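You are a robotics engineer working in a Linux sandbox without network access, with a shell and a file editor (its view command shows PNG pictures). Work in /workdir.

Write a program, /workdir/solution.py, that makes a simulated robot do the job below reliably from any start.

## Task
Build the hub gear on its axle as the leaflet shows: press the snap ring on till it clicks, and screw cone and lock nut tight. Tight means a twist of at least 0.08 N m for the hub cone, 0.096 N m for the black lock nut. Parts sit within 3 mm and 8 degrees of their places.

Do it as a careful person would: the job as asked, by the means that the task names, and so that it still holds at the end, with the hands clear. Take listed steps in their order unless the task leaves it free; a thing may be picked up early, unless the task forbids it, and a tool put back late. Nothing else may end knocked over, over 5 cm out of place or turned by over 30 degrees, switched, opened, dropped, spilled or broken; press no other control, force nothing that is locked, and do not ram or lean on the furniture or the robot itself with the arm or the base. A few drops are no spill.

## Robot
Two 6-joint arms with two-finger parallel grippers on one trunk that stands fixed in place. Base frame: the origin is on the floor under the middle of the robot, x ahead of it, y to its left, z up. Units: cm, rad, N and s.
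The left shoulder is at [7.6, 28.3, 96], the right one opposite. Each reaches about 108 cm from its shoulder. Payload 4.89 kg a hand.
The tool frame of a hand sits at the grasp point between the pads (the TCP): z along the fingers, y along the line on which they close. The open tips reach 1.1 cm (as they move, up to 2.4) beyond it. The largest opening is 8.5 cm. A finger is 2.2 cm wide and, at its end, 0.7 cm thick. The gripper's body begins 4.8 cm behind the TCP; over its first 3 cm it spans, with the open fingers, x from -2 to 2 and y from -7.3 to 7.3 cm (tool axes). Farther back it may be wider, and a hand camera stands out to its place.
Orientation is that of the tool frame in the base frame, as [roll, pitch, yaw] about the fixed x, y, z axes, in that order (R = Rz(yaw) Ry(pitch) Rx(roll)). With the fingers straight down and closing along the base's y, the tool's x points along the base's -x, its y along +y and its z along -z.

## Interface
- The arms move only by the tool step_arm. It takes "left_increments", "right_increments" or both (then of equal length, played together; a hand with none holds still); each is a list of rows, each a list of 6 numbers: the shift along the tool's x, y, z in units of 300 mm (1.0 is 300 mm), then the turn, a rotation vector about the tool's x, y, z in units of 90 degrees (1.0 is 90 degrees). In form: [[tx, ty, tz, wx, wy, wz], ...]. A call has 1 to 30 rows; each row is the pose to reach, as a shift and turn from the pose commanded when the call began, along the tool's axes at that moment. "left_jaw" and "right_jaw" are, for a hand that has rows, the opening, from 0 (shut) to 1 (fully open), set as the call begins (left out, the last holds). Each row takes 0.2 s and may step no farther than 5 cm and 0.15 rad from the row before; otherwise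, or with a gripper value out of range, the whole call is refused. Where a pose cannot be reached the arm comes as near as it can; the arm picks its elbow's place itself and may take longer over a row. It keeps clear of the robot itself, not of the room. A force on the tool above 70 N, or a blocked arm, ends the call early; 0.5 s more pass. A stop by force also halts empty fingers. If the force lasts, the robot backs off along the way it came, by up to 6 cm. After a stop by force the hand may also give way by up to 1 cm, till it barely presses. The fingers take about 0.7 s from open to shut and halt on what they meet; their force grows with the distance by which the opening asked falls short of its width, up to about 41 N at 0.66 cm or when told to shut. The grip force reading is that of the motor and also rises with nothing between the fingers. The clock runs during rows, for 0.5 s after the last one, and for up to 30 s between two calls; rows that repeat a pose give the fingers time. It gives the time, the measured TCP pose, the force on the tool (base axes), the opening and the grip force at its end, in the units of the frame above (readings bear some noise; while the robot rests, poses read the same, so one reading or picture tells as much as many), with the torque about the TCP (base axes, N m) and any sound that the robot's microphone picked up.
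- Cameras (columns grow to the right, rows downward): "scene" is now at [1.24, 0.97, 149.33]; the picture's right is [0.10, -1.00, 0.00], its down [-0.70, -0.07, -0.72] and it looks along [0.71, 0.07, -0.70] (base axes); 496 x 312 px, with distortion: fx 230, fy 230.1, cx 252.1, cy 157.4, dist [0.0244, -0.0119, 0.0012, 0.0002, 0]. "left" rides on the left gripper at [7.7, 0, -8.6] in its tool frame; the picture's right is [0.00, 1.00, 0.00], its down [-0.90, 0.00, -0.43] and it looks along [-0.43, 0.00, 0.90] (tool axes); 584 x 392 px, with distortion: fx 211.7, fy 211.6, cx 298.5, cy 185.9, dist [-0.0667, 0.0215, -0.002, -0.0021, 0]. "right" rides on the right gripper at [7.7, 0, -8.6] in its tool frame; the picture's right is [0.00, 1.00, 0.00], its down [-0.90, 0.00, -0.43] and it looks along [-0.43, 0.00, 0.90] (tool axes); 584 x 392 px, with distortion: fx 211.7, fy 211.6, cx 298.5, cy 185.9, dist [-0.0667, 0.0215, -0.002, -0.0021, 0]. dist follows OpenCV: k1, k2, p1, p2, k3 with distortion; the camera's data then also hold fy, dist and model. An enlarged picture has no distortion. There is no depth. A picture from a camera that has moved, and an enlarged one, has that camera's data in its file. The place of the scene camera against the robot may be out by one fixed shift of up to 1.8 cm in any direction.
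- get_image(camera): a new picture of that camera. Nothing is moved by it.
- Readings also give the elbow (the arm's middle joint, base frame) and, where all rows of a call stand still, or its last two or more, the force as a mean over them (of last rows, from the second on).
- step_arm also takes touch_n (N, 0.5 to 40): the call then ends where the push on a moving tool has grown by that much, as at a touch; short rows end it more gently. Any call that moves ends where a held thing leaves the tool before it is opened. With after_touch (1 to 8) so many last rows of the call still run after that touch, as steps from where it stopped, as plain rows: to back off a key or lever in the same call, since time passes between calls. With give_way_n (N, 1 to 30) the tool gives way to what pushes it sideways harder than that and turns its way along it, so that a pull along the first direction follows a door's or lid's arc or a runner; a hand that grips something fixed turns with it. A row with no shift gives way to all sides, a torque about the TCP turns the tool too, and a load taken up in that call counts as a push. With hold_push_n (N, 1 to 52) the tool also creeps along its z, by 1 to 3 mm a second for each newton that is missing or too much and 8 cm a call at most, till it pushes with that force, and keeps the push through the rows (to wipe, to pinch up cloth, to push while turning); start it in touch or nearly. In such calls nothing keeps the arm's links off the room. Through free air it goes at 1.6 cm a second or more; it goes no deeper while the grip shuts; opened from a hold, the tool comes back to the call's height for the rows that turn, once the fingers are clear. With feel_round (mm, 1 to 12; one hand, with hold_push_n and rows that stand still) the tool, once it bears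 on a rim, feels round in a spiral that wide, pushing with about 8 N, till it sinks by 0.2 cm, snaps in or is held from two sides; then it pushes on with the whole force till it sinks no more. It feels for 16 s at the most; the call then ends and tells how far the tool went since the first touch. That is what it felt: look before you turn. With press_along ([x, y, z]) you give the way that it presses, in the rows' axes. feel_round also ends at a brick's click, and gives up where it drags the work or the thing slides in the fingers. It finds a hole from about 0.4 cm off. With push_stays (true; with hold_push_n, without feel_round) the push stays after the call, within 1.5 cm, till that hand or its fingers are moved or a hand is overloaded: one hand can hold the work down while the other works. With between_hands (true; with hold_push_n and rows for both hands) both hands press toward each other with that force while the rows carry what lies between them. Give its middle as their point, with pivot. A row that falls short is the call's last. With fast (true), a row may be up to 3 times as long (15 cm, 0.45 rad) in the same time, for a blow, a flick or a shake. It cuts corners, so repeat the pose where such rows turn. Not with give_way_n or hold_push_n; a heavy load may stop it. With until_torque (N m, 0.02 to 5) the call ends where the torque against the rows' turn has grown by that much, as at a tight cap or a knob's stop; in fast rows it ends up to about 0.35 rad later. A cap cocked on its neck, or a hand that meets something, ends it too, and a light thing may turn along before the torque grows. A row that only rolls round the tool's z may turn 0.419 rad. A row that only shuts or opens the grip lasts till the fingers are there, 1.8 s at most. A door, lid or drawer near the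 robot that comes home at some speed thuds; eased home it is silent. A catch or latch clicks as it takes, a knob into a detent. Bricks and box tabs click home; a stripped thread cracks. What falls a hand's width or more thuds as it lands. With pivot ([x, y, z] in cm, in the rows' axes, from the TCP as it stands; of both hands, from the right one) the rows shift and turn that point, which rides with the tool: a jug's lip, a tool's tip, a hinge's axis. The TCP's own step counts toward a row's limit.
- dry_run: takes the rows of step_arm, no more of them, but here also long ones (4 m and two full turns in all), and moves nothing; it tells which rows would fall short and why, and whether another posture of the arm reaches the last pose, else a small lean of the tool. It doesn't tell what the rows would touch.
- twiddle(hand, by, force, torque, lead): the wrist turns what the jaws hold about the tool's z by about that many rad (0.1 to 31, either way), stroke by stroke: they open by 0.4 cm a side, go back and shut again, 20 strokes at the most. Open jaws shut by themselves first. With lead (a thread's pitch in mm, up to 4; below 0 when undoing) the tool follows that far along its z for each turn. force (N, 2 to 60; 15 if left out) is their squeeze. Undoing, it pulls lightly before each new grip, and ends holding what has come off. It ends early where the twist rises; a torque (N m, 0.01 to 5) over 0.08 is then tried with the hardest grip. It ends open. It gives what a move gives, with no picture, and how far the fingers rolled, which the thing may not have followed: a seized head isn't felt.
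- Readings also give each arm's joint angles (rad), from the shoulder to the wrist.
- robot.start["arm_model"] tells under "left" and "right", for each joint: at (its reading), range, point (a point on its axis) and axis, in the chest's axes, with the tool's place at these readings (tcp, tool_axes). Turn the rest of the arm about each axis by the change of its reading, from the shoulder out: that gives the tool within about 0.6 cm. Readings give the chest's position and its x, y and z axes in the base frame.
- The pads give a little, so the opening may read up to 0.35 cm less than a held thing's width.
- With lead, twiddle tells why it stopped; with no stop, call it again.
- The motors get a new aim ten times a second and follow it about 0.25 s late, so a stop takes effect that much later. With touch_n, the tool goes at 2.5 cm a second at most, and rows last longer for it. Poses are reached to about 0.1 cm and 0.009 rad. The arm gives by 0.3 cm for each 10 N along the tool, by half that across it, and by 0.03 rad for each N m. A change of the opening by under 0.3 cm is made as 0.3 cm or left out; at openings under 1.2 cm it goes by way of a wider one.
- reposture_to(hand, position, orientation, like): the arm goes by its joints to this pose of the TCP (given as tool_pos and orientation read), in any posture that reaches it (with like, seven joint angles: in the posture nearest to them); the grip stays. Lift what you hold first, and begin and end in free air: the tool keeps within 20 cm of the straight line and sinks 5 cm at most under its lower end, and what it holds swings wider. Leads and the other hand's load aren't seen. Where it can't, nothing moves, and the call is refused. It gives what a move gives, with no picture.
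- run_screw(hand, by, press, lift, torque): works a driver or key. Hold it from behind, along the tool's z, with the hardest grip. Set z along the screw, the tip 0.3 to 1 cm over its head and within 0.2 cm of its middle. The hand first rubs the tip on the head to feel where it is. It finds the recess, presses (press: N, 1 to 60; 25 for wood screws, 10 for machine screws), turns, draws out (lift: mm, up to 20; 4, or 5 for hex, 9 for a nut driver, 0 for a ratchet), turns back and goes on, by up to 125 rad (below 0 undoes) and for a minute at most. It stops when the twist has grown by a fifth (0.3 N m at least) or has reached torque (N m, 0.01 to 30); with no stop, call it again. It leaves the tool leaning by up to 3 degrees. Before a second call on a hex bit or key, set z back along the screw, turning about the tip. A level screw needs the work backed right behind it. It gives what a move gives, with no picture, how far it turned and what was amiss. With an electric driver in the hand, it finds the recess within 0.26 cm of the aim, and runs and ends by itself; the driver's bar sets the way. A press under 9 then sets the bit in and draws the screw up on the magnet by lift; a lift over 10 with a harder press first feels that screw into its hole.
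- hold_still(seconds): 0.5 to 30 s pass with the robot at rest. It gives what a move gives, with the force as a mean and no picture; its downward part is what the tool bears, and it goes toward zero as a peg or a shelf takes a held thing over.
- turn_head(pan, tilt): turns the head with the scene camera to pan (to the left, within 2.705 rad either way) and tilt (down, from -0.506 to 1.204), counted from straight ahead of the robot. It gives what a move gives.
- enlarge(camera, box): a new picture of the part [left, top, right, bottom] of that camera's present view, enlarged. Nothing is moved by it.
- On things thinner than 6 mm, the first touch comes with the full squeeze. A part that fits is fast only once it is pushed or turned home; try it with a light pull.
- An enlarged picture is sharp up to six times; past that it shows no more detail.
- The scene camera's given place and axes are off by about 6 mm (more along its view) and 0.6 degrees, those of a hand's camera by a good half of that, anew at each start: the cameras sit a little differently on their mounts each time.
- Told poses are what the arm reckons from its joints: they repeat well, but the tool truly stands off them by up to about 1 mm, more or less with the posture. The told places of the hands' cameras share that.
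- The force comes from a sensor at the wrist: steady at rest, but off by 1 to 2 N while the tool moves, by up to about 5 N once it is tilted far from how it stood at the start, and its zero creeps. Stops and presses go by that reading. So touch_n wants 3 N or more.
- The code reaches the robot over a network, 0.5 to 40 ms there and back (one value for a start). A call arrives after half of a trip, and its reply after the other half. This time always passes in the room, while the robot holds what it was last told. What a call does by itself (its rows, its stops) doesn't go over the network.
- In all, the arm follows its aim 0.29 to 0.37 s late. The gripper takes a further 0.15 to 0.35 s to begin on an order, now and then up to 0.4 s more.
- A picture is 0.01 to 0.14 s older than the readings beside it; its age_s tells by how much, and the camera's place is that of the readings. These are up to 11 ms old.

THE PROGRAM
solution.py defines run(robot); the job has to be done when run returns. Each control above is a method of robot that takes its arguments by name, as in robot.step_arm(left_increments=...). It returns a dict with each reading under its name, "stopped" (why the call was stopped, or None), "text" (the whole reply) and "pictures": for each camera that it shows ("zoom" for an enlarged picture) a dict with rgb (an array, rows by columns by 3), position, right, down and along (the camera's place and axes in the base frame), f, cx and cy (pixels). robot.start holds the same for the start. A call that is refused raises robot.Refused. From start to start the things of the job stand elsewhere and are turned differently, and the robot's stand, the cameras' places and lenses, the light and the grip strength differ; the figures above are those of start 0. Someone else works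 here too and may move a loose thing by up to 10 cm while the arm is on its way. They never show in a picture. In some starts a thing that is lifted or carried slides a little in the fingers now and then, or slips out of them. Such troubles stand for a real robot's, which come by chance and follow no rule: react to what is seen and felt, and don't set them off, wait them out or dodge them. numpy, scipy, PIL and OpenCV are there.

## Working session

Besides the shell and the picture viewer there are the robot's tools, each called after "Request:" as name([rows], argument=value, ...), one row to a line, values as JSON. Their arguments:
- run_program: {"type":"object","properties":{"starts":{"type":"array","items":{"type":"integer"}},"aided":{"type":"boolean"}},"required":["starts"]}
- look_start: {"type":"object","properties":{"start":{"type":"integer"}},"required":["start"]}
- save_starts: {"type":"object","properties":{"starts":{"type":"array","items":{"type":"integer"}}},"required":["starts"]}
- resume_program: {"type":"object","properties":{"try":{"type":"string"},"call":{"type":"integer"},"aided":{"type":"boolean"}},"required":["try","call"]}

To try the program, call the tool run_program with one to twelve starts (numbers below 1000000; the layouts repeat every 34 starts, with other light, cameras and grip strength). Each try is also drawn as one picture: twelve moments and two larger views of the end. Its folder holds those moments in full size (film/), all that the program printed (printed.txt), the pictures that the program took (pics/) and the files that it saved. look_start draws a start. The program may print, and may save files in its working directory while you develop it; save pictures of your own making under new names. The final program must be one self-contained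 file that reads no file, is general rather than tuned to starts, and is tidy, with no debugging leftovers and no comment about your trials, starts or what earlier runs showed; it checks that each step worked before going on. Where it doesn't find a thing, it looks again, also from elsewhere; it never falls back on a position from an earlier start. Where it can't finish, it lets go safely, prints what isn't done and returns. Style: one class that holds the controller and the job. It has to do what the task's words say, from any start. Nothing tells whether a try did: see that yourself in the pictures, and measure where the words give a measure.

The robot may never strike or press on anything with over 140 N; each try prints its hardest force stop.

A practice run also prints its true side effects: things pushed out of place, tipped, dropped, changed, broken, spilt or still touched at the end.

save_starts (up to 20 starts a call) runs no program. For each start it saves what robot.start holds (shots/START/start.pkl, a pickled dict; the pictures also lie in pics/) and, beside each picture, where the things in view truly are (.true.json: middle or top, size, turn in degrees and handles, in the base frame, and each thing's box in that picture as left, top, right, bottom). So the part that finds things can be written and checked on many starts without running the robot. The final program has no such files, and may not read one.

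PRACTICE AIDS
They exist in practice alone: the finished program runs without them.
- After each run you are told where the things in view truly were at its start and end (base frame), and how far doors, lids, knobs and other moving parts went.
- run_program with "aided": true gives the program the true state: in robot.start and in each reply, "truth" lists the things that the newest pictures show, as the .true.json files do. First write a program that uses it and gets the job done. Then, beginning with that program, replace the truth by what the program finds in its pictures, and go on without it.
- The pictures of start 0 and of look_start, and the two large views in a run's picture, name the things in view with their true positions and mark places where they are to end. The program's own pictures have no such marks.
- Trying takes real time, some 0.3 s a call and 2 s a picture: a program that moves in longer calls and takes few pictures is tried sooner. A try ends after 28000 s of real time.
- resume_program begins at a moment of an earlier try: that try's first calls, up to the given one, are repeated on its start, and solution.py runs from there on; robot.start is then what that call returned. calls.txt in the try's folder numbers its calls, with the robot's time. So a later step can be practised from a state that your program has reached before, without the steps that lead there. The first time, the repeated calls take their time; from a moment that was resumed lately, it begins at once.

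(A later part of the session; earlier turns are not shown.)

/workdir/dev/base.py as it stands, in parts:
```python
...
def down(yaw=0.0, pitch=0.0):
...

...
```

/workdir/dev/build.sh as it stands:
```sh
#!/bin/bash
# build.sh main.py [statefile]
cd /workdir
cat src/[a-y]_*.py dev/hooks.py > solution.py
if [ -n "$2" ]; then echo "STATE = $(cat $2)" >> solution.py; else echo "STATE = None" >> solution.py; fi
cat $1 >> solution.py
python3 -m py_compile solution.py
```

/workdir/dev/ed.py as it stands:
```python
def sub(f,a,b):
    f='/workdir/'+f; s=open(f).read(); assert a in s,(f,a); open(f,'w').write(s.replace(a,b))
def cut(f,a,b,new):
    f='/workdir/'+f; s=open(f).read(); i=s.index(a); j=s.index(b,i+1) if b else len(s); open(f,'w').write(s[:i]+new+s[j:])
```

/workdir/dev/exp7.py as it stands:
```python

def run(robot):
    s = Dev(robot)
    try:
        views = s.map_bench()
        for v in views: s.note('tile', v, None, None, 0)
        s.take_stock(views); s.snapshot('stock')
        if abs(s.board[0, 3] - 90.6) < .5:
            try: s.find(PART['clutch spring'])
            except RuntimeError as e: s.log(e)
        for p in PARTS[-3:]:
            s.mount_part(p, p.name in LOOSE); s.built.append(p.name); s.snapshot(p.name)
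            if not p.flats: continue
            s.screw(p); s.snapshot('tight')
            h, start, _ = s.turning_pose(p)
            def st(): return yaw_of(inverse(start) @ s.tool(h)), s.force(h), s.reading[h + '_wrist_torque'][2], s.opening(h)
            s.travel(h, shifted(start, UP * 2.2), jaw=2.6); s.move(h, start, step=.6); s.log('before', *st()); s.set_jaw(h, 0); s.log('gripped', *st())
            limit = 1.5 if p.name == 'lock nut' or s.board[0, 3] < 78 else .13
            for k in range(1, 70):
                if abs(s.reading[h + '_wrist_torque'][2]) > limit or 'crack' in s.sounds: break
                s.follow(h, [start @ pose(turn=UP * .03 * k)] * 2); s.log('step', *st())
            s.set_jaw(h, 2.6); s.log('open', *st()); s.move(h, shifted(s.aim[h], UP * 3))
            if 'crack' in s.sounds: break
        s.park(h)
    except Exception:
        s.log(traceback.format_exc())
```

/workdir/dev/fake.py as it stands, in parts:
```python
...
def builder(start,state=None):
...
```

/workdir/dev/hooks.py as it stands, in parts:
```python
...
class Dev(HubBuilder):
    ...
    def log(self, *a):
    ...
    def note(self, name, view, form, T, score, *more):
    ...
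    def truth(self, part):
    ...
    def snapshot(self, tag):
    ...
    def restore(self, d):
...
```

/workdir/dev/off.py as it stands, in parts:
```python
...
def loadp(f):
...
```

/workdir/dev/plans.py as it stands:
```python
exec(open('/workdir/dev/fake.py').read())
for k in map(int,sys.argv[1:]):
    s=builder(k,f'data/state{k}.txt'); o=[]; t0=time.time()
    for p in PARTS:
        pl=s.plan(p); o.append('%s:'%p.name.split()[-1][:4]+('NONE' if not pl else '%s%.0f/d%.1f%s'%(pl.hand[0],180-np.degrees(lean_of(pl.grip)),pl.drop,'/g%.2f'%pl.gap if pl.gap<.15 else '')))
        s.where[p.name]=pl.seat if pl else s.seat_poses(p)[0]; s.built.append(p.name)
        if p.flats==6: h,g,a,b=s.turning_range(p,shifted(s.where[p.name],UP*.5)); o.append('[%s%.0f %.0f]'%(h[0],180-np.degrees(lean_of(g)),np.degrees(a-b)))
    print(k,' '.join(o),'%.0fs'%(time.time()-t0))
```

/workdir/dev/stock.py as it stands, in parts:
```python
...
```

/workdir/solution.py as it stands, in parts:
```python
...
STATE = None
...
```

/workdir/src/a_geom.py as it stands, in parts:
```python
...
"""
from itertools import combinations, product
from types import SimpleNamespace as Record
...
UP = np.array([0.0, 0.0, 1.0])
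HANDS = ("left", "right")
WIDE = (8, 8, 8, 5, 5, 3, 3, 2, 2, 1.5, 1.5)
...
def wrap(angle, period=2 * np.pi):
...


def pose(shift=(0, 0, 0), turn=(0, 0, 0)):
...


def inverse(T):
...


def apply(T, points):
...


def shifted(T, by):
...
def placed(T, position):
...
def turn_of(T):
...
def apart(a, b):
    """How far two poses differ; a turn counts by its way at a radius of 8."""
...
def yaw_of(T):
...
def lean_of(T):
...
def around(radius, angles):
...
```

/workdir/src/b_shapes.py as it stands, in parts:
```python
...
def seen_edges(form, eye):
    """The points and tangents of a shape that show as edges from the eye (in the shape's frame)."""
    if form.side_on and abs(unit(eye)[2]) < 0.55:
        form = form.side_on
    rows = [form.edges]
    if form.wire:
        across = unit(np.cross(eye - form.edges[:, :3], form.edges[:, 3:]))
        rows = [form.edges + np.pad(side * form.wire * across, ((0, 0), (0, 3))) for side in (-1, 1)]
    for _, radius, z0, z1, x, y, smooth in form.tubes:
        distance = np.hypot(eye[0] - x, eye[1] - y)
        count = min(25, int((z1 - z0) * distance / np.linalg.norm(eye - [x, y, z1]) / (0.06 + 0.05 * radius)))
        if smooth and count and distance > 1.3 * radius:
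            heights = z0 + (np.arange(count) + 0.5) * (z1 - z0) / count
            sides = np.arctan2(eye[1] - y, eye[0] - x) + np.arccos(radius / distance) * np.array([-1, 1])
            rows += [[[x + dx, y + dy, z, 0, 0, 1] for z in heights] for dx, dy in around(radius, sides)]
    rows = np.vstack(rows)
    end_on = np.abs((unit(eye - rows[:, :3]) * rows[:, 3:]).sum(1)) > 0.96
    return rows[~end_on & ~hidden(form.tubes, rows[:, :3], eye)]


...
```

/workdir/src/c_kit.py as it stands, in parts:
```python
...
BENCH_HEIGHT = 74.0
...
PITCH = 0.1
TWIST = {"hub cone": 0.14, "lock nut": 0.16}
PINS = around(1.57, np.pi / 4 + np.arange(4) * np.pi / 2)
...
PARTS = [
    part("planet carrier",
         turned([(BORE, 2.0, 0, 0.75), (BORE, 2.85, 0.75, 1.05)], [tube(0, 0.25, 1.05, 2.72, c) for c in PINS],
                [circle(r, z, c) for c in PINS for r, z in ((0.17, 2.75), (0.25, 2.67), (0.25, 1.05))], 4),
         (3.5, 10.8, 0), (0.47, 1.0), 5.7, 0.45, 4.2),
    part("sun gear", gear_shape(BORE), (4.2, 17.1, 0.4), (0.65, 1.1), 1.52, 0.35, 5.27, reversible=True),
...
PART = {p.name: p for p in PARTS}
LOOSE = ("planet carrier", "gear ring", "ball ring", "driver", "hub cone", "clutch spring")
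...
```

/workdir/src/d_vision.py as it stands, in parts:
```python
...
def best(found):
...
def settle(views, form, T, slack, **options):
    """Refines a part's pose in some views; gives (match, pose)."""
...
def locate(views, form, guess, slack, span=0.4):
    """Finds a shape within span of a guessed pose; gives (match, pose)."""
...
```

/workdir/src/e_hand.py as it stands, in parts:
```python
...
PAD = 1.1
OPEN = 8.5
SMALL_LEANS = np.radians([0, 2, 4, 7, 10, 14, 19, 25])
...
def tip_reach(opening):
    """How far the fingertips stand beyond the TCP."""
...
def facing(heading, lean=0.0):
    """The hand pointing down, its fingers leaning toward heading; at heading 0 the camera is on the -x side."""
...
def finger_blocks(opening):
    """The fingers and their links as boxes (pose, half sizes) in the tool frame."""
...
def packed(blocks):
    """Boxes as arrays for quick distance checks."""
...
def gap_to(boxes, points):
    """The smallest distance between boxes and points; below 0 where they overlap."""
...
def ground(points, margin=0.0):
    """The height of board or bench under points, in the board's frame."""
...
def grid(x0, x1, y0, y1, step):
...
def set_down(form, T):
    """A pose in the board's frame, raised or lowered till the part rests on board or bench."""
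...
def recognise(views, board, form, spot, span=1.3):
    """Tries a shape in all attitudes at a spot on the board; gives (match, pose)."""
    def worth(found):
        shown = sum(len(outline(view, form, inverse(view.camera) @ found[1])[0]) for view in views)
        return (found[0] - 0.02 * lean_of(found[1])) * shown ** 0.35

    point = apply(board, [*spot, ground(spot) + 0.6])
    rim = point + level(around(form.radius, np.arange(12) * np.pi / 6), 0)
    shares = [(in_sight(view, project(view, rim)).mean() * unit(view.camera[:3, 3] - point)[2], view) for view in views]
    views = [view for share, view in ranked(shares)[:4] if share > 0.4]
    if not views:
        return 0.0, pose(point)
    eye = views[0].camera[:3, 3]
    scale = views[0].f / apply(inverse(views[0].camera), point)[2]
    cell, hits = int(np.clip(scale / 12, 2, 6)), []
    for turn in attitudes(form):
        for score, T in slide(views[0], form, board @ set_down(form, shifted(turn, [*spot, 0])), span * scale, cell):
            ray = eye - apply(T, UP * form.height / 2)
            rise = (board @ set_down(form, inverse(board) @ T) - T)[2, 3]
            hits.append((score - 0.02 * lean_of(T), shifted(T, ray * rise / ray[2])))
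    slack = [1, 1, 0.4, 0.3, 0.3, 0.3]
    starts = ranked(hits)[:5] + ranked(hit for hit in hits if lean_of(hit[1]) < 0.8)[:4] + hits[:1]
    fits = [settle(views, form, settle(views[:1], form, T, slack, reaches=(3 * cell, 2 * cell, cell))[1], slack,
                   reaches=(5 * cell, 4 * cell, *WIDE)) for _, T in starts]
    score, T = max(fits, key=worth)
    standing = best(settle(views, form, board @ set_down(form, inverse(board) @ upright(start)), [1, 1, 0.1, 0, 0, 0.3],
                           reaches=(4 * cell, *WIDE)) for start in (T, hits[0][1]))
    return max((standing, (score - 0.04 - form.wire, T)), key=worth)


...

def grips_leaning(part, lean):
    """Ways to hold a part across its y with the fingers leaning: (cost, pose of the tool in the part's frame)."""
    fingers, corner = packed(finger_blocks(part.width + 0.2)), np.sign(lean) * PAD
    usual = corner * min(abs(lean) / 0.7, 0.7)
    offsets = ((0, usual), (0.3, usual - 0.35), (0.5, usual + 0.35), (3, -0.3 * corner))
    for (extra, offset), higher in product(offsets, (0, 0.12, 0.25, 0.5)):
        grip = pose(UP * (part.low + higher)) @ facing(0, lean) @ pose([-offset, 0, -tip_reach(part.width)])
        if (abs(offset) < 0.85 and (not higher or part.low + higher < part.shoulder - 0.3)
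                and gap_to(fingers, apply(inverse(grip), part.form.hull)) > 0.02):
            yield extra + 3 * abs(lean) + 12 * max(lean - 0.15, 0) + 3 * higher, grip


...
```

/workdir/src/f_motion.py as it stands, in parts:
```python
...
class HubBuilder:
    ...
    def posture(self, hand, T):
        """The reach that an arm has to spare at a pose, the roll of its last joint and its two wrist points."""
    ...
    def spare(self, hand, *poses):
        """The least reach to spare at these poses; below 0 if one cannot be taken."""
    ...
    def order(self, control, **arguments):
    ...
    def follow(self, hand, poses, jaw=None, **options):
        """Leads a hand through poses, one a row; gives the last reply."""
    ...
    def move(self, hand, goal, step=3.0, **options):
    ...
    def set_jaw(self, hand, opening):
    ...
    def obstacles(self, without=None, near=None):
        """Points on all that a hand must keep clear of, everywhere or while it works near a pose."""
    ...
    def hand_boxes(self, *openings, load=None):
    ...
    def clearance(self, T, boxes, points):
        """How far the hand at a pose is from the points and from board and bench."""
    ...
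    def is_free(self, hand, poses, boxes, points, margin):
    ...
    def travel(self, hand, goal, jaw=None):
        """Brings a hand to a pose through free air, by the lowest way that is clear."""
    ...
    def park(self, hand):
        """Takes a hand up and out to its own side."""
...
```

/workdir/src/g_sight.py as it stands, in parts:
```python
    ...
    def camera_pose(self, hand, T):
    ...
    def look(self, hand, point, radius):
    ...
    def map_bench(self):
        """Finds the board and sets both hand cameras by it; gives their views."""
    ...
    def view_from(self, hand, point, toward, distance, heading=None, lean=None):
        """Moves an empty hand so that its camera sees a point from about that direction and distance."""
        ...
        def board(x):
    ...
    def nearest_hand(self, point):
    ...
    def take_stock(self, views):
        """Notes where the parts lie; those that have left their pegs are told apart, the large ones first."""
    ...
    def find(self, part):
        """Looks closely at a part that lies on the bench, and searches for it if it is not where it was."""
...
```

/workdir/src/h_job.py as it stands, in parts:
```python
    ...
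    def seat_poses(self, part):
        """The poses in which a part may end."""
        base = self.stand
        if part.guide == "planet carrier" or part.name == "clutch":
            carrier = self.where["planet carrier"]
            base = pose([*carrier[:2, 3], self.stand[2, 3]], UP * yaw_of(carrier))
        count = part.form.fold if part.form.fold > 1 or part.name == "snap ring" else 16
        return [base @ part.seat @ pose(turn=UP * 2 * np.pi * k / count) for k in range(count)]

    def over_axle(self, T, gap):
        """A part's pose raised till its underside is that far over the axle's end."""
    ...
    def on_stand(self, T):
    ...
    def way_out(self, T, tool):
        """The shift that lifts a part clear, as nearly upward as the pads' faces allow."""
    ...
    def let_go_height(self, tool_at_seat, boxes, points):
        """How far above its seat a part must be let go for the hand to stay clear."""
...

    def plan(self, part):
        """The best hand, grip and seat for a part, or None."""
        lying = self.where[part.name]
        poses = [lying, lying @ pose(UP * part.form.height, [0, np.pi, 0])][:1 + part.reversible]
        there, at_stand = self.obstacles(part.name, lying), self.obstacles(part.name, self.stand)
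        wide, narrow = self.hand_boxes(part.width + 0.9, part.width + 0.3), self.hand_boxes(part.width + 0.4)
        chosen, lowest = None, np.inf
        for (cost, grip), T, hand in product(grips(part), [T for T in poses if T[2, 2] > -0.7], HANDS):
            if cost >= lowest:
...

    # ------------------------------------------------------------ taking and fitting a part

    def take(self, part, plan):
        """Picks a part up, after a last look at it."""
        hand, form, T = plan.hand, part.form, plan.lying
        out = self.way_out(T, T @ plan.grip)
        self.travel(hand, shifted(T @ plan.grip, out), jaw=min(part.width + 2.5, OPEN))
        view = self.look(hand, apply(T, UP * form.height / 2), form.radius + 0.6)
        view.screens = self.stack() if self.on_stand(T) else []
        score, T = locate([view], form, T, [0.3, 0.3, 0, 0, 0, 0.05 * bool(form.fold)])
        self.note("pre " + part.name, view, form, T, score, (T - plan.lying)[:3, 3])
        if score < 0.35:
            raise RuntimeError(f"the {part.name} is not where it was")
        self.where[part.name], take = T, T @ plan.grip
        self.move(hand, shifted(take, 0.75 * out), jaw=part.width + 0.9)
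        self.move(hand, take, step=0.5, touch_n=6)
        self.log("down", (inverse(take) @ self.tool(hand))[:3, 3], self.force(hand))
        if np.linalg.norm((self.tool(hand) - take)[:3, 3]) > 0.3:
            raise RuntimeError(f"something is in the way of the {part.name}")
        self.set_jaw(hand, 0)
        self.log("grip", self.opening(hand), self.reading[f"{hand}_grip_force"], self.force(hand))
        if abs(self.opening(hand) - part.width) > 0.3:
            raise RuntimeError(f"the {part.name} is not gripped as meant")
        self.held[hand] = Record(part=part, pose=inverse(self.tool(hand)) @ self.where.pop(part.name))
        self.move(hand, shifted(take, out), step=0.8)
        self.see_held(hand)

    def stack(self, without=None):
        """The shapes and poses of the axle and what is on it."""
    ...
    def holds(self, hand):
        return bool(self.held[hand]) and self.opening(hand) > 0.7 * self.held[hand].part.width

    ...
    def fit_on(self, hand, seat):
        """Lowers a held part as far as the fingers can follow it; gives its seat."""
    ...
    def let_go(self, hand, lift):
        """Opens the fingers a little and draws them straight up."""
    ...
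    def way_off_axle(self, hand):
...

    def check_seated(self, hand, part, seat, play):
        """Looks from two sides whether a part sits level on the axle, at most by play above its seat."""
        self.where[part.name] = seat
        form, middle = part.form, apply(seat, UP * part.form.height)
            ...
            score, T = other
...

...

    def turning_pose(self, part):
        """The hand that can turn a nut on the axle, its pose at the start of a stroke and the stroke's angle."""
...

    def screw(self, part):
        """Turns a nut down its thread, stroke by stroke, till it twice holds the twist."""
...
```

```bash
cd /workdir && python3 - <<'E'
exec(open('/workdir/dev/ed.py').read())
cut('src/e_hand.py','def grips_leaning',None,'''def fitting_grips(part):
    """Ways to hold a part across its y so that it can go on the axle: (cost, width, the tool in the part's frame)."""
    fingers = packed(finger_blocks(part.width + 0.2))
    heights = [z for z in part.low + np.array([0, 0.12, 0.25, 0.5]) if z <= max(part.low, part.shoulder - 0.3)]
    for lean in np.radians([0, 5, -5, 10, -10, 16, -16, 23, -23, 30, -30, 37, -37, 45, -45, -55]):
        corner = np.sign(lean) * PAD
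        usual = corner * min(abs(lean) / 0.7, 0.7)
        offsets = ((0, usual), (0.3, usual - 0.35), (0.5, usual + 0.35), (3, -0.3 * corner))
        for (extra, offset), z in product(offsets, heights + [0.02] * (part.low < 0)):
            grip = pose(UP * z) @ facing(0, lean) @ pose([-offset, 0, -tip_reach(part.width)])
            if abs(offset) < 0.85 and gap_to(fingers, apply(inverse(grip), part.form.hull)) > 0.02:
                yield extra + 3 * abs(lean) + 12 * max(lean - 0.15, 0) + 3 * (z - part.low), part.width, grip


def rough_grips(part):
    """Ways to hold a part from any side, only to set it down elsewhere."""
    _, radius, z0, z1 = max(part.form.tubes, key=lambda ring: ring[1])[:4]
    for extra, width, z in ((0, part.width, (max(part.low, 0) + part.shoulder) / 2), (1.5, 2 * radius, (z0 + z1) / 2)):
        fingers = packed(finger_blocks(width + 0.2))
        for lean, offset, depth in product(np.radians(np.arange(-180, 180, 15)), (0, 0.75, -0.75), (0.45, 0.2)):
            grip = pose(UP * z) @ facing(0, lean) @ pose([-offset, 0, depth - tip_reach(width)])
            if gap_to(fingers, apply(inverse(grip), part.form.hull)) > 0.02:
                yield extra + 2 * abs(lean) + abs(offset) - 3 * depth, width, grip


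def all_turns(part, grips):
    """These grips in all their turns about the bore, the best first."""
    turns = [pose(turn=UP * angle) for angle in np.linspace(0, 2 * np.pi, part.flats or 24, endpoint=False)]
    return [(cost, width, turn @ grip) for cost, width, grip in sorted(grips, key=lambda way: way[0]) for turn in turns]
''')
cut('src/h_job.py','    def plan(self','    # ------------------------------------------------------------ taking','''    def plan(self, part, grips, seats):
        """The best hand and grip for a part, with the best of the seats if there are any; None if none will do."""
        lying = self.where[part.name]
        poses = [lying, lying @ pose(UP * part.form.height, [0, np.pi, 0])]
        poses = [T for T in poses if T[2, 2] > -0.7] if part.reversible else [lying]
        there, at_stand = self.obstacles(part.name, lying), self.obstacles(part.name, self.stand)
        grips, narrow = all_turns(part, grips), self.hand_boxes(part.width + 0.4)
        wide = {width: self.hand_boxes(width + 0.9, width + 0.3) for width in {way[1] for way in grips}}
        chosen, lowest = None, np.inf
        for (cost, width, grip), T, hand in product(grips, poses, HANDS):
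            take = T @ grip
            cost += 0.3 * (hand in self.parked) + 3 * (1 + take[2, 2])
            if cost >= lowest or take[2, 2] > -0.3 or abs(take[2, 1]) > 0.6:
                continue
            approach = [shifted(take, share * self.way_out(T, take)) for share in (0, 0.15, 0.4, 1)]
            cost += 0.15 * abs(self.posture(hand, take).roll)
            if cost >= lowest or self.spare(hand, take, approach[-1]) < 0.25:
                continue
            gap = self.clearance(take, wide[width], there)
            cost += 5 * max(0.25 - gap, 0)
            if gap < -0.03 or cost >= lowest or not self.is_free(hand, approach, wide[width], there, min(gap, 0.1) - 0.02):
                continue
            way = dict(hand=hand, lying=T, width=width, grip=grip)
            if not seats:
                chosen, lowest = Record(**way), cost
                chosen.info = cost, gap #dev
            for seat in seats:
                put = seat @ grip
                least = self.spare(hand, put, self.over_axle(seat, 1.6) @ grip)
                total = cost + 0.15 * abs(self.posture(hand, put).roll) + 0.3 * max(3.0 - least, 0)
                if least > 0.25 and total < lowest:
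                    drop = self.let_go_height(put, narrow, at_stand)
                    total += drop * (0.5 if part.guide == "axle" else 1.5)
                    if drop < 2.6 and total < lowest:
                        chosen, lowest = Record(seat=seat, **way), total
                        chosen.info = 'cost %.1f drop %.1f gap %.2f spare %.1f' % (total, drop, gap, least) #dev
        if chosen: self.log('PLAN', part.name, chosen.hand, 'lean %.0f' % (180 - np.degrees(lean_of(chosen.grip))), chosen.info)
        return chosen

''')
sub('src/h_job.py','jaw=min(part.width + 2.5, OPEN))','jaw=min(plan.width + 2.5, OPEN))')
sub('src/h_job.py','0.75 * out), jaw=part.width + 0.9)','0.75 * out), jaw=plan.width + 0.9)')
sub('src/h_job.py','abs(self.opening(hand) - part.width) > 0.3','abs(self.opening(hand) - plan.width) > 0.3')
sub('src/h_job.py','''        if score < 0.35:
            raise RuntimeError(f"the {part.name} is not where it was")''','''        if score < 0.35 - 2 * form.wire:
            raise RuntimeError(f"the {part.name} is not where it was")''')
sub('src/h_job.py','self.opening(hand) > 0.7 * self.held[hand].part.width','self.opening(hand) > 0.45 + 0.5 * self.held[hand].part.width')
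cut('src/h_job.py','    def check_seated','    def turning_pose','''    def is_seated(self, hand, part, seat, play):
        """Looks from two sides whether a part sits level on the axle, at most by play above its seat."""
        self.where[part.name] = shifted(seat, UP * max(self.where.get(part.name, seat)[2, 3] - seat[2, 3], 0))
        form, middle = part.form, apply(seat, UP * part.form.height)
        side, views = np.arctan2(*(self.camera_pose(hand, self.aim[hand])[:2, 3] - middle[:2])[::-1]), []
        side = np.pi + np.clip(wrap(side - np.pi), -1.0, 1.0)
        for x, y in (around(0.3, [side + 0.5])[0], around(0.75, [side - 0.5])[0]):
            self.view_from(hand, middle, [x, y, 1], 15)
            views.append(self.look(hand, middle, form.radius + 1.0))
            views[-1].screens = self.stack(part.name)
        score, T = locate(views, form, seat, [0.2, 0.2, 0.1, 0, 0, 0.2 * bool(form.fold)])
        turns = np.arange(3) * 2 * np.pi / 3 / form.fold if form.fold else [0]
        other = best(locate(views, form, seat @ pose(UP * z, UP * turn), [0.3, 0.3, 0.4, 0.15, 0.15, 0.2])
                     for z, turn in product((0, 0.3, 0.6, 1.0, 1.6), turns))
        self.log('  level/other', score, other[0], (other[1] - seat)[:3, 3], np.degrees(lean_of(other[1])))
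        if other[0] > score + 0.1 + form.wire:
            score, T = other
        for view in views: self.note("after " + part.name, view, form, T, score, (T - seat)[:3, 3], np.degrees(turn_of(inverse(seat) @ T)), self.truth(part))
        self.where[part.name] = T if score > 0.3 - form.wire else self.stand
        miss = (self.where[part.name] - seat)[:3, 3]
        return np.hypot(*miss[:2]) < 0.3 and -0.4 < miss[2] < play and lean_of(T) < 0.12

    def put_aside(self, hand):
        """Sets a held part down on a free spot of the board, as upright as the hand can turn it."""
        load, points, boxes = self.held[hand], self.obstacles(), self.hand_boxes(self.opening(hand) + 0.5)
        form, tree = load.part.form, cKDTree(apply(inverse(self.board), points)[:, :2])
        spots = [spot for spot in grid(-10, 3, -28, 28, 2.5) if tree.query(spot)[0] > max(form.radius + 1.0, 3.0)]
        spots = sorted(spots, key=lambda spot: spot[0] + 0.1 * abs(spot[1]))[:12]
        turns = [facing(heading, lean) @ load.pose for heading in np.radians(np.arange(-180, 180, 30))
                 for lean in np.radians(np.arange(-60, 46, 5))]
        for turn, spot in product(sorted(turns, key=lean_of), spots):
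            T = self.board @ set_down(form, placed(turn, [*spot, 0]))
            goal = T @ inverse(load.pose)
            above = shifted(goal, UP * 3.5)
            if self.spare(hand, goal, above) > 0.5 and self.is_free(hand, [shifted(goal, UP * 0.5), above], boxes, points, 0.1):
                self.log('ASIDE', spot, np.degrees(lean_of(T)), np.degrees(lean_of(goal)))
                self.travel(hand, above)
                self.move(hand, shifted(goal, UP * (self.let_go_height(goal, boxes, points) + 0.03)), step=0.5, touch_n=6)
                self.where[load.part.name] = T
                return self.let_go(hand, 4.0)
        raise RuntimeError(f"there is no room to set the {load.part.name} down")

    def mount_part(self, part, again):
        """Takes a part from where it lies to its seat and checks it there."""
        play = 0.9 if part.name in TWIST else 0.28
        if again and self.on_stand(self.where.get(part.name, self.stand)):
            seat = min(self.seat_poses(part), key=lambda T: apart(T, self.where[part.name]))
            if self.is_seated(self.nearest_hand(seat[:3, 3]), part, seat, play):
                return
        if (again or part.name in LOOSE) and not self.on_stand(self.where.get(part.name, self.stand)):
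            self.find(part)
        plan = self.plan(part, fitting_grips(part), self.seat_poses(part))
        if not plan:
            plan = self.plan(part, rough_grips(part), [])
            if plan:
                self.take(part, plan)
                self.put_aside(plan.hand)
            raise RuntimeError(f"the {part.name} could not be taken to the axle as it lay")
        self.take(part, plan)
        seat = self.fit_on(plan.hand, plan.seat)
        self.let_go(plan.hand, self.way_off_axle(plan.hand))
        if not self.is_seated(plan.hand, part, seat, play):
            raise RuntimeError(f"the {part.name} does not sit right")

    # ------------------------------------------------------------ snap ring and threads

    def press_snap_ring(self, part, again):
        """Presses on the ring with both fingertips till it is heard to snap."""
        ring, opening = self.where[part.name], 3.6
        top, points, boxes = apply(ring, UP * part.form.height), self.obstacles(near=ring), self.hand_boxes(opening)
        choices = []
        for hand, lean, heading in product(HANDS, SMALL_LEANS, np.radians(np.arange(-90, 91, 15))):
            T = pose(top) @ facing(heading, lean) @ pose([-PAD * min(lean / 0.06, 1), 0, -tip_reach(opening)])
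            if self.spare(hand, T, shifted(T, UP * 4)) > 0.2 and self.is_free(hand, [shifted(T, UP)], boxes, points, 0.1):
                turn = abs(wrap(self.posture(hand, T).roll - again, np.pi))
                choices.append((-lean - 0.01 * (turn + (hand in self.parked)), (hand, T)))
        if not choices:
            raise RuntimeError("the snap ring is out of reach")
        hand, T = best(choices)[1]
        self.travel(hand, shifted(T, UP * 4), jaw=opening)
        self.move(hand, shifted(T, UP * 0.5))
        self.move(hand, shifted(T, UP * -0.3), step=0.2, touch_n=6)
        self.log("touch", (self.tool(hand) - T)[:3, 3], self.force(hand), self.sounds)
        for force in (36, 52):
            if "snap" not in self.sounds:
                self.follow(hand, [self.aim[hand]] * 4, hold_push_n=force, press_along=(-UP @ T[:3, :3]).tolist())
                self.log("press", force, (self.tool(hand) - T)[:3, 3], self.force(hand), self.opening(hand), self.sounds)
        self.move(hand, shifted(T, UP * 4), jaw=opening + 0.6)
        if "snap" not in self.sounds:
            raise RuntimeError("the snap ring did not click")

''')
cut('src/h_job.py','    def screw(self',None,'''    def run_down(self, part):
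        """Turns a nut down its thread, stroke by stroke, till it meets resistance at its seat."""
        hand, start, stroke = self.turning_pose(part)
        nut = self.where[part.name]
        left = nut[2, 3] - (self.stand @ part.seat)[2, 3]
        self.travel(hand, shifted(start, UP * 2.2), jaw=part.width + 1.0)
        angle, sunk, stops = 0.0, 0.0, 0
        while stops < (1 if sunk > left - 0.15 else 3) and sunk < left + 0.3:
            self.move(hand, shifted(start, -UP * min(sunk, left)) @ pose(turn=UP * wrap(angle, np.pi / 3)), step=0.6)
            reply = self.order("twiddle", hand=hand, by=stroke, lead=10 * PITCH, torque=0.08)
            self.aim[hand], self.aim_weight[hand] = self.tool(hand), 1
            angle += reply["fingers rolled"]
            if reply["stopped"]: self.log("twiddled", angle, left, (self.tool(hand) - start)[:3, 3], wrap(yaw_of(inverse(start) @ self.tool(hand)) - angle, np.pi / 3), self.force(hand), self.opening(hand))
            sunk, stops = angle * PITCH / 2 / np.pi, stops + 1 if reply["stopped"] else 0
        self.move(hand, shifted(self.aim[hand], UP * self.way_off_axle(hand)), step=0.6, jaw=part.width + 1.0)
        if not self.is_seated(hand, part, pose(nut[:3, 3] - UP * left, UP * (yaw_of(nut) - angle)), 0.2):
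            raise RuntimeError(f"the {part.name} does not run down its thread")

    def twist(self, hand):
        """The torque about the upright that the wrist feels, as a mean of several readings."""
        return np.mean([self.order("hold_still", seconds=0.5)[f"{hand}_wrist_torque"][2] for _ in range(2)]
                       + [self.reading[f"{hand}_wrist_torque"][2]])

    def screw(self, part, again):
        """Runs a nut down, then turns it on in small steps till it holds well over the twist asked for."""
        if again:
            self.mount_part(part, again)
        self.run_down(part)
        hand, start, _ = self.turning_pose(part)
        self.travel(hand, shifted(start, UP * 2.2), jaw=part.width + 1.0)
        self.move(hand, start, step=0.6)
        rest, twist = self.twist(hand), 0.0
        self.set_jaw(hand, 0)
        self.log('gripped', rest, self.reading[f"{hand}_wrist_torque"][2], self.opening(hand))
        for angle in np.arange(1, 11) * 0.025:
            if twist < 1.6 * TWIST[part.name]:
                self.follow(hand, [start @ pose(turn=UP * angle)])
                twist = self.twist(hand) - rest
                self.log('step', angle, twist, self.force(hand), self.opening(hand))
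        self.set_jaw(hand, part.width + 1.0)
        self.move(hand, shifted(self.aim[hand], UP * self.way_off_axle(hand)), step=0.6)
        if twist < 1.25 * TWIST[part.name]:
            raise RuntimeError(f"the {part.name} is not tight")

    # ------------------------------------------------------------ the job

    def recover(self):
        """Frees and lifts the hands after a step went wrong; a part that is still held is set down."""
        for hand in set(HANDS) - self.parked:
            load, tool = self.held[hand], self.tool(hand)
            lift = self.way_off_axle(hand) if self.on_stand(tool) else max(self.board[2, 3] + 7 - tool[2, 3], 0.5)
            if self.holds(hand):
                self.move(hand, shifted(tool, UP * lift), step=0.8)
                self.put_aside(hand)
                continue
            if load:
                below = self.stand @ load.part.seat if self.on_stand(tool) else self.board
                self.where[load.part.name] = placed(below, [*tool[:2, 3], below[2, 3]])
            self.let_go(hand, lift)

    def persist(self, step, part):
        """Does a step, and begins it anew from a safe state if it goes wrong."""
        for again in range(TRIES):
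            try:
                return step(part, again)
            except RuntimeError as trouble:
                print(f"{part.name}: {trouble}")
                self.log("TROUBLE", trouble)
                self.recover()
        raise RuntimeError(f"the {part.name} could not be fitted")

    def build(self):
        try:
            self.take_stock(self.map_bench())
            for part in PARTS:
                self.snapshot(part.name)
                self.persist(self.mount_part, part)
                if part.name == "snap ring":
                    self.persist(self.press_snap_ring, part)
                if part.name in TWIST:
                    self.persist(self.screw, part)
                self.built.append(part.name)
            print("The hub is built.")
        except RuntimeError as trouble:
            print(f"Stopped: {trouble}. Not done: {', '.join(p.name for p in PARTS if p.name not in self.built)}.")
        for hand in HANDS:
            if self.holds(hand):
                self.move(hand, placed(self.aim[hand], [*self.aim[hand][:2, 3], BENCH_HEIGHT]), step=0.5, touch_n=6)
                self.let_go(hand, self.way_off_axle(hand))
            self.park(hand)
''')
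sub('src/c_kit.py','TWIST = {"hub cone": 0.14, "lock nut": 0.16}','TWIST = {"hub cone": 0.08, "lock nut": 0.096}\nTRIES = 6')
sub('src/h_job.py','''        return np.mean([self.order("hold_still", seconds=0.5)[f"{hand}_wrist_torque"][2] for _ in range(2)]
                       + [self.reading[f"{hand}_wrist_torque"][2]])''','''        readings = [dict(self.reading)] + [self.order("hold_still", seconds=0.5) for _ in range(2)]
        return np.mean([reading[f"{hand}_wrist_torque"][2] for reading in readings])''')
open('dev/main.py','w').write('''
def run(robot):
    s = Dev(robot)
    try:
        if STATE:
            s.restore(STATE); s.take_stock = lambda v: None; s.map_bench = lambda: None
            PARTS[:] = [p for p in PARTS if p.name not in s.built]
        else:
            stock = s.take_stock
            def ts(views):
                for v in views: s.note('tile', v, None, None, 0)
                stock(views)
            s.take_stock = ts
        s.build(); s.log('END', len(s.built))
    except Exception:
        s.log(traceback.format_exc()); print(traceback.format_exc())
''')
open('dev/plans.py','w').write('''exec(open('/workdir/dev/fake.py').read())
for k in map(int,sys.argv[1:]):
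    s=builder(k,f'data/state{k}.txt'); o=[]; s.log=lambda *a:None
    for p in PARTS:
        t=time.time(); pl=s.plan(p,fitting_grips(p),s.seat_poses(p))
        if pl: o.append('%s %s%.0f %s %.0fs'%(p.name.split()[-1][:4],pl.hand[0],180-np.degrees(lean_of(pl.grip)),' '.join(pl.info.split()[1::2]),time.time()-t)); s.parked=set(HANDS)-{pl.hand}
        else:
            r=s.plan(p,rough_grips(p),[]); o.append(p.name+' NONE rough '+(r and '%s %.0f %s %.0fs'%(r.hand,180-np.degrees(lean_of(r.grip)),r.info,time.time()-t) or 'NONE'))
        s.where[p.name]=pl.seat if pl else s.stand@p.seat; s.built.append(p.name)
    print(k,' | '.join(o),flush=True)
''')
E
dev/build.sh dev/main.py && python3 dev/plans.py 6 14 0
```

```text
6 carr l5 0.4 0.2 0.46 4.0 0s | gear l5 1.1 1.5 0.26 4.0 8s | 1 l5 0.8 0.0 0.41 1.9 1s | 2 l0 0.4 0.0 0.41 3.3 2s | 3 l0 0.7 0.0 0.41 2.2 3s | 4 l5 1.2 0.0 0.41 2.0 4s | plat l5 0.3 0.0 0.51 4.1 0s | ring l5 0.3 0.0 0.70 3.9 0s | clut l5 0.3 0.0 0.59 3.9 0s | spri l55 7.5 0.0 0.08 9.5 1s | coll l5 0.4 0.0 0.23 4.1 0s | ring l10 0.9 0.0 0.46 6.2 0s | cage l23 3.5 0.9 0.45 6.4 4s | driv r37 3.7 0.0 0.59 2.7 1s | spro l5 1.1 0.0 0.15 3.9 1s | ring l5 0.3 0.0 0.39 4.1 0s | cone l5 0.9 0.0 0.24 3.3 0s | wash l5 0.3 0.0 0.39 4.0 0s | nut l10 1.0 0.0 0.25 6.0 0s
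14 carr l5 1.0 0.2 0.47 1.1 2s | gear l5 1.6 1.5 0.26 1.1 6s | 1 l16 1.7 0.0 0.41 1.8 5s | 2 l5 0.7 0.0 0.34 2.8 2s | 3 l5 2.2 0.6 0.41 0.8 10s | 4 l16 1.6 0.0 0.41 3.8 5s | plat l5 0.8 0.0 0.51 1.3 1s | ring l10 0.9 0.0 0.66 3.3 0s | clut l5 0.9 0.0 0.59 1.0 0s | spri l5 0.9 0.0 0.45 1.1 1s | coll l5 0.9 0.0 0.23 1.2 1s | ring l5 0.8 0.0 0.55 1.1 2s | cage l37 4.3 0.7 0.45 5.6 3s | driv r37 3.9 0.0 0.88 2.4 1s | spro l5 1.7 0.0 0.15 1.1 3s | ring l16 1.7 0.0 0.39 4.7 1s | cone l37 3.0 0.0 0.27 11.5 0s | wash l5 0.8 0.0 0.39 1.2 1s | nut l16 1.8 0.1 0.25 4.7 1s
0 carr l5 0.4 0.2 0.41 3.3 1s | gear l5 1.1 1.5 0.26 3.3 6s | 1 l0 1.0 0.0 0.41 0.4 3s | 2 l0 0.5 0.0 0.41 2.7 2s | 3 l0 1.0 0.0 0.41 1.4 4s | 4 l10 1.3 0.0 0.41 3.5 5s | plat l5 0.3 0.0 0.51 3.4 0s | ring l5 0.3 0.0 0.88 3.2 0s | clut l5 0.3 0.0 0.59 3.1 0s | spri l5 0.3 0.0 0.46 3.2 0s | coll l5 0.4 0.0 0.23 3.4 0s | ring r5 1.1 0.0 0.54 1.2 2s | cage r5 1.8 0.7 0.45 1.4 25s | driv r23 2.0 0.0 1.08 5.8 0s | spro l5 1.1 0.0 0.15 3.2 1s | ring l10 0.9 0.0 0.39 5.6 1s | cone l5 0.9 0.0 0.25 2.8 0s | wash l5 0.3 0.0 0.39 3.4 0s | nut r10 1.2 0.0 0.25 3.0 0s
```

```bash
cd /workdir && python3 - <<'E'
exec(open('/workdir/dev/ed.py').read())
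sub('src/e_hand.py','''    score, T = max(fits, key=worth)
''','''    if form.wire:
        middle = apply(inverse(board) @ max(fits, key=worth)[1], UP * form.height / 2)
        for (x, y), spin in product(around(np.pi / 2, np.arange(12) * np.pi / 12), np.arange(5) * 0.4 * np.pi):
            T = pose([*middle[:2], ground(middle) + form.radius], [x, y, 0]) @ pose(-UP * form.height / 2, UP * spin)
            fits.append(settle(views, form, board @ T, slack, reaches=WIDE))
    score, T = max(fits, key=worth)
''')
sub('src/h_job.py','''                    drop = self.let_go_height(put, narrow, at_stand)
                    total +=''','''                    drop = drop_at(tuple(put.round(3).flat))
                    total +=''')
sub('src/h_job.py','''        chosen, lowest = None, np.inf
        for (cost''','''        drop_at = cache(lambda put: self.let_go_height(np.reshape(put, (4, 4)), narrow, at_stand))
        chosen, lowest = None, np.inf
        for (cost''')
sub('src/a_geom.py','from itertools','from functools import cache\nfrom itertools')
sub('src/h_job.py','== "snap ring" else 16','== "snap ring" else 24')
E
cat > dev/t.py <<'E'
exec(open('/workdir/dev/rep.py').read())
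V=[loadp(f)[0] for f in sorted(glob.glob('runs/016_start6/03[3-8]*.pkl'))]; B=V[0].meta['board']; f=PART['clutch spring'].form
for vs in (V[:3],V[3:]):
  for sp in ([8.5,26.8],[9,26.3]):
    t=time.time(); sc,T=recognise(vs,B,f,np.array(sp)); print(sc,(inverse(B)@T)[:3,2:].T.ravel(),time.time()-t)
E
python3 dev/t.py; python3 dev/stock.py runs/015_start1[0-5] runs/016_start6 2>&1; python3 --version
```

```text
0.3083795845929349 [ 1.    -0.014  0.007  7.87  26.837 -0.496] 3.7768008708953857
0.36091499733660065 [ 1.     0.001  0.002  7.828 26.832 -0.504] 3.645697832107544
0.2856816318323038 [ 1.     0.004  0.017  7.816 26.837 -0.499] 3.406552314758301
0.27363731235229666 [ 1.     0.002  0.017  7.816 26.834 -0.495] 3.5052671432495117
10 carr 0.72 t0 | ring 0.78 t15 | ring 0.69 t0 | driv 0.78 t0 | cone 0.81 t0 [ -2.3 -27.2] | spri 0.76 t6 35s
12 carr 0.69 t0 | ring 0.83 t0 | ring 0.69 t0 | driv 0.73 t34 | cone 0.45 t67 [ -9.8 -32.4] | spri 0.66 t8 33s
13 carr 0.72 t0 | ring 0.71 t10 | ring 0.67 t0 | driv 0.85 t0 | cone 0.80 t0 [ 12.1 -30.5] | spri 0.81 t0 28s
14 carr 0.61 t0 | ring 0.79 t0 | ring 0.75 t0 | driv 0.79 t0 | cone 0.70 t58 [-14.  -27.5] | spri 0.79 t0 32s
15 carr 0.69 t0 | ring 0.73 t0 | ring 0.77 t0 | driv 0.75 t35 | cone 0.88 t0 [-10.9 -18.3] | spri 0.79 t0 37s
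6 carr 0.63 t0 | ring 0.75 t0 | ring 0.63 t0 | driv 0.73 t0 | cone 0.58 t26 [-14.4 -30.8] | spri 0.33 t87 33s
Python 3.13.15
```

```bash
cd /workdir && python3 - <<'E'
exec(open('/workdir/dev/ed.py').read())
sub('src/e_hand.py','''    return max((standing, (score - 0.04 - form.wire, T)), key=worth)''','''    return standing if form.wire and abs(T[2, 2]) > 0.9 else max((standing, (score - 0.04, T)), key=worth)''')
E
dev/build.sh dev/main.py
```

```text
(no output)
```

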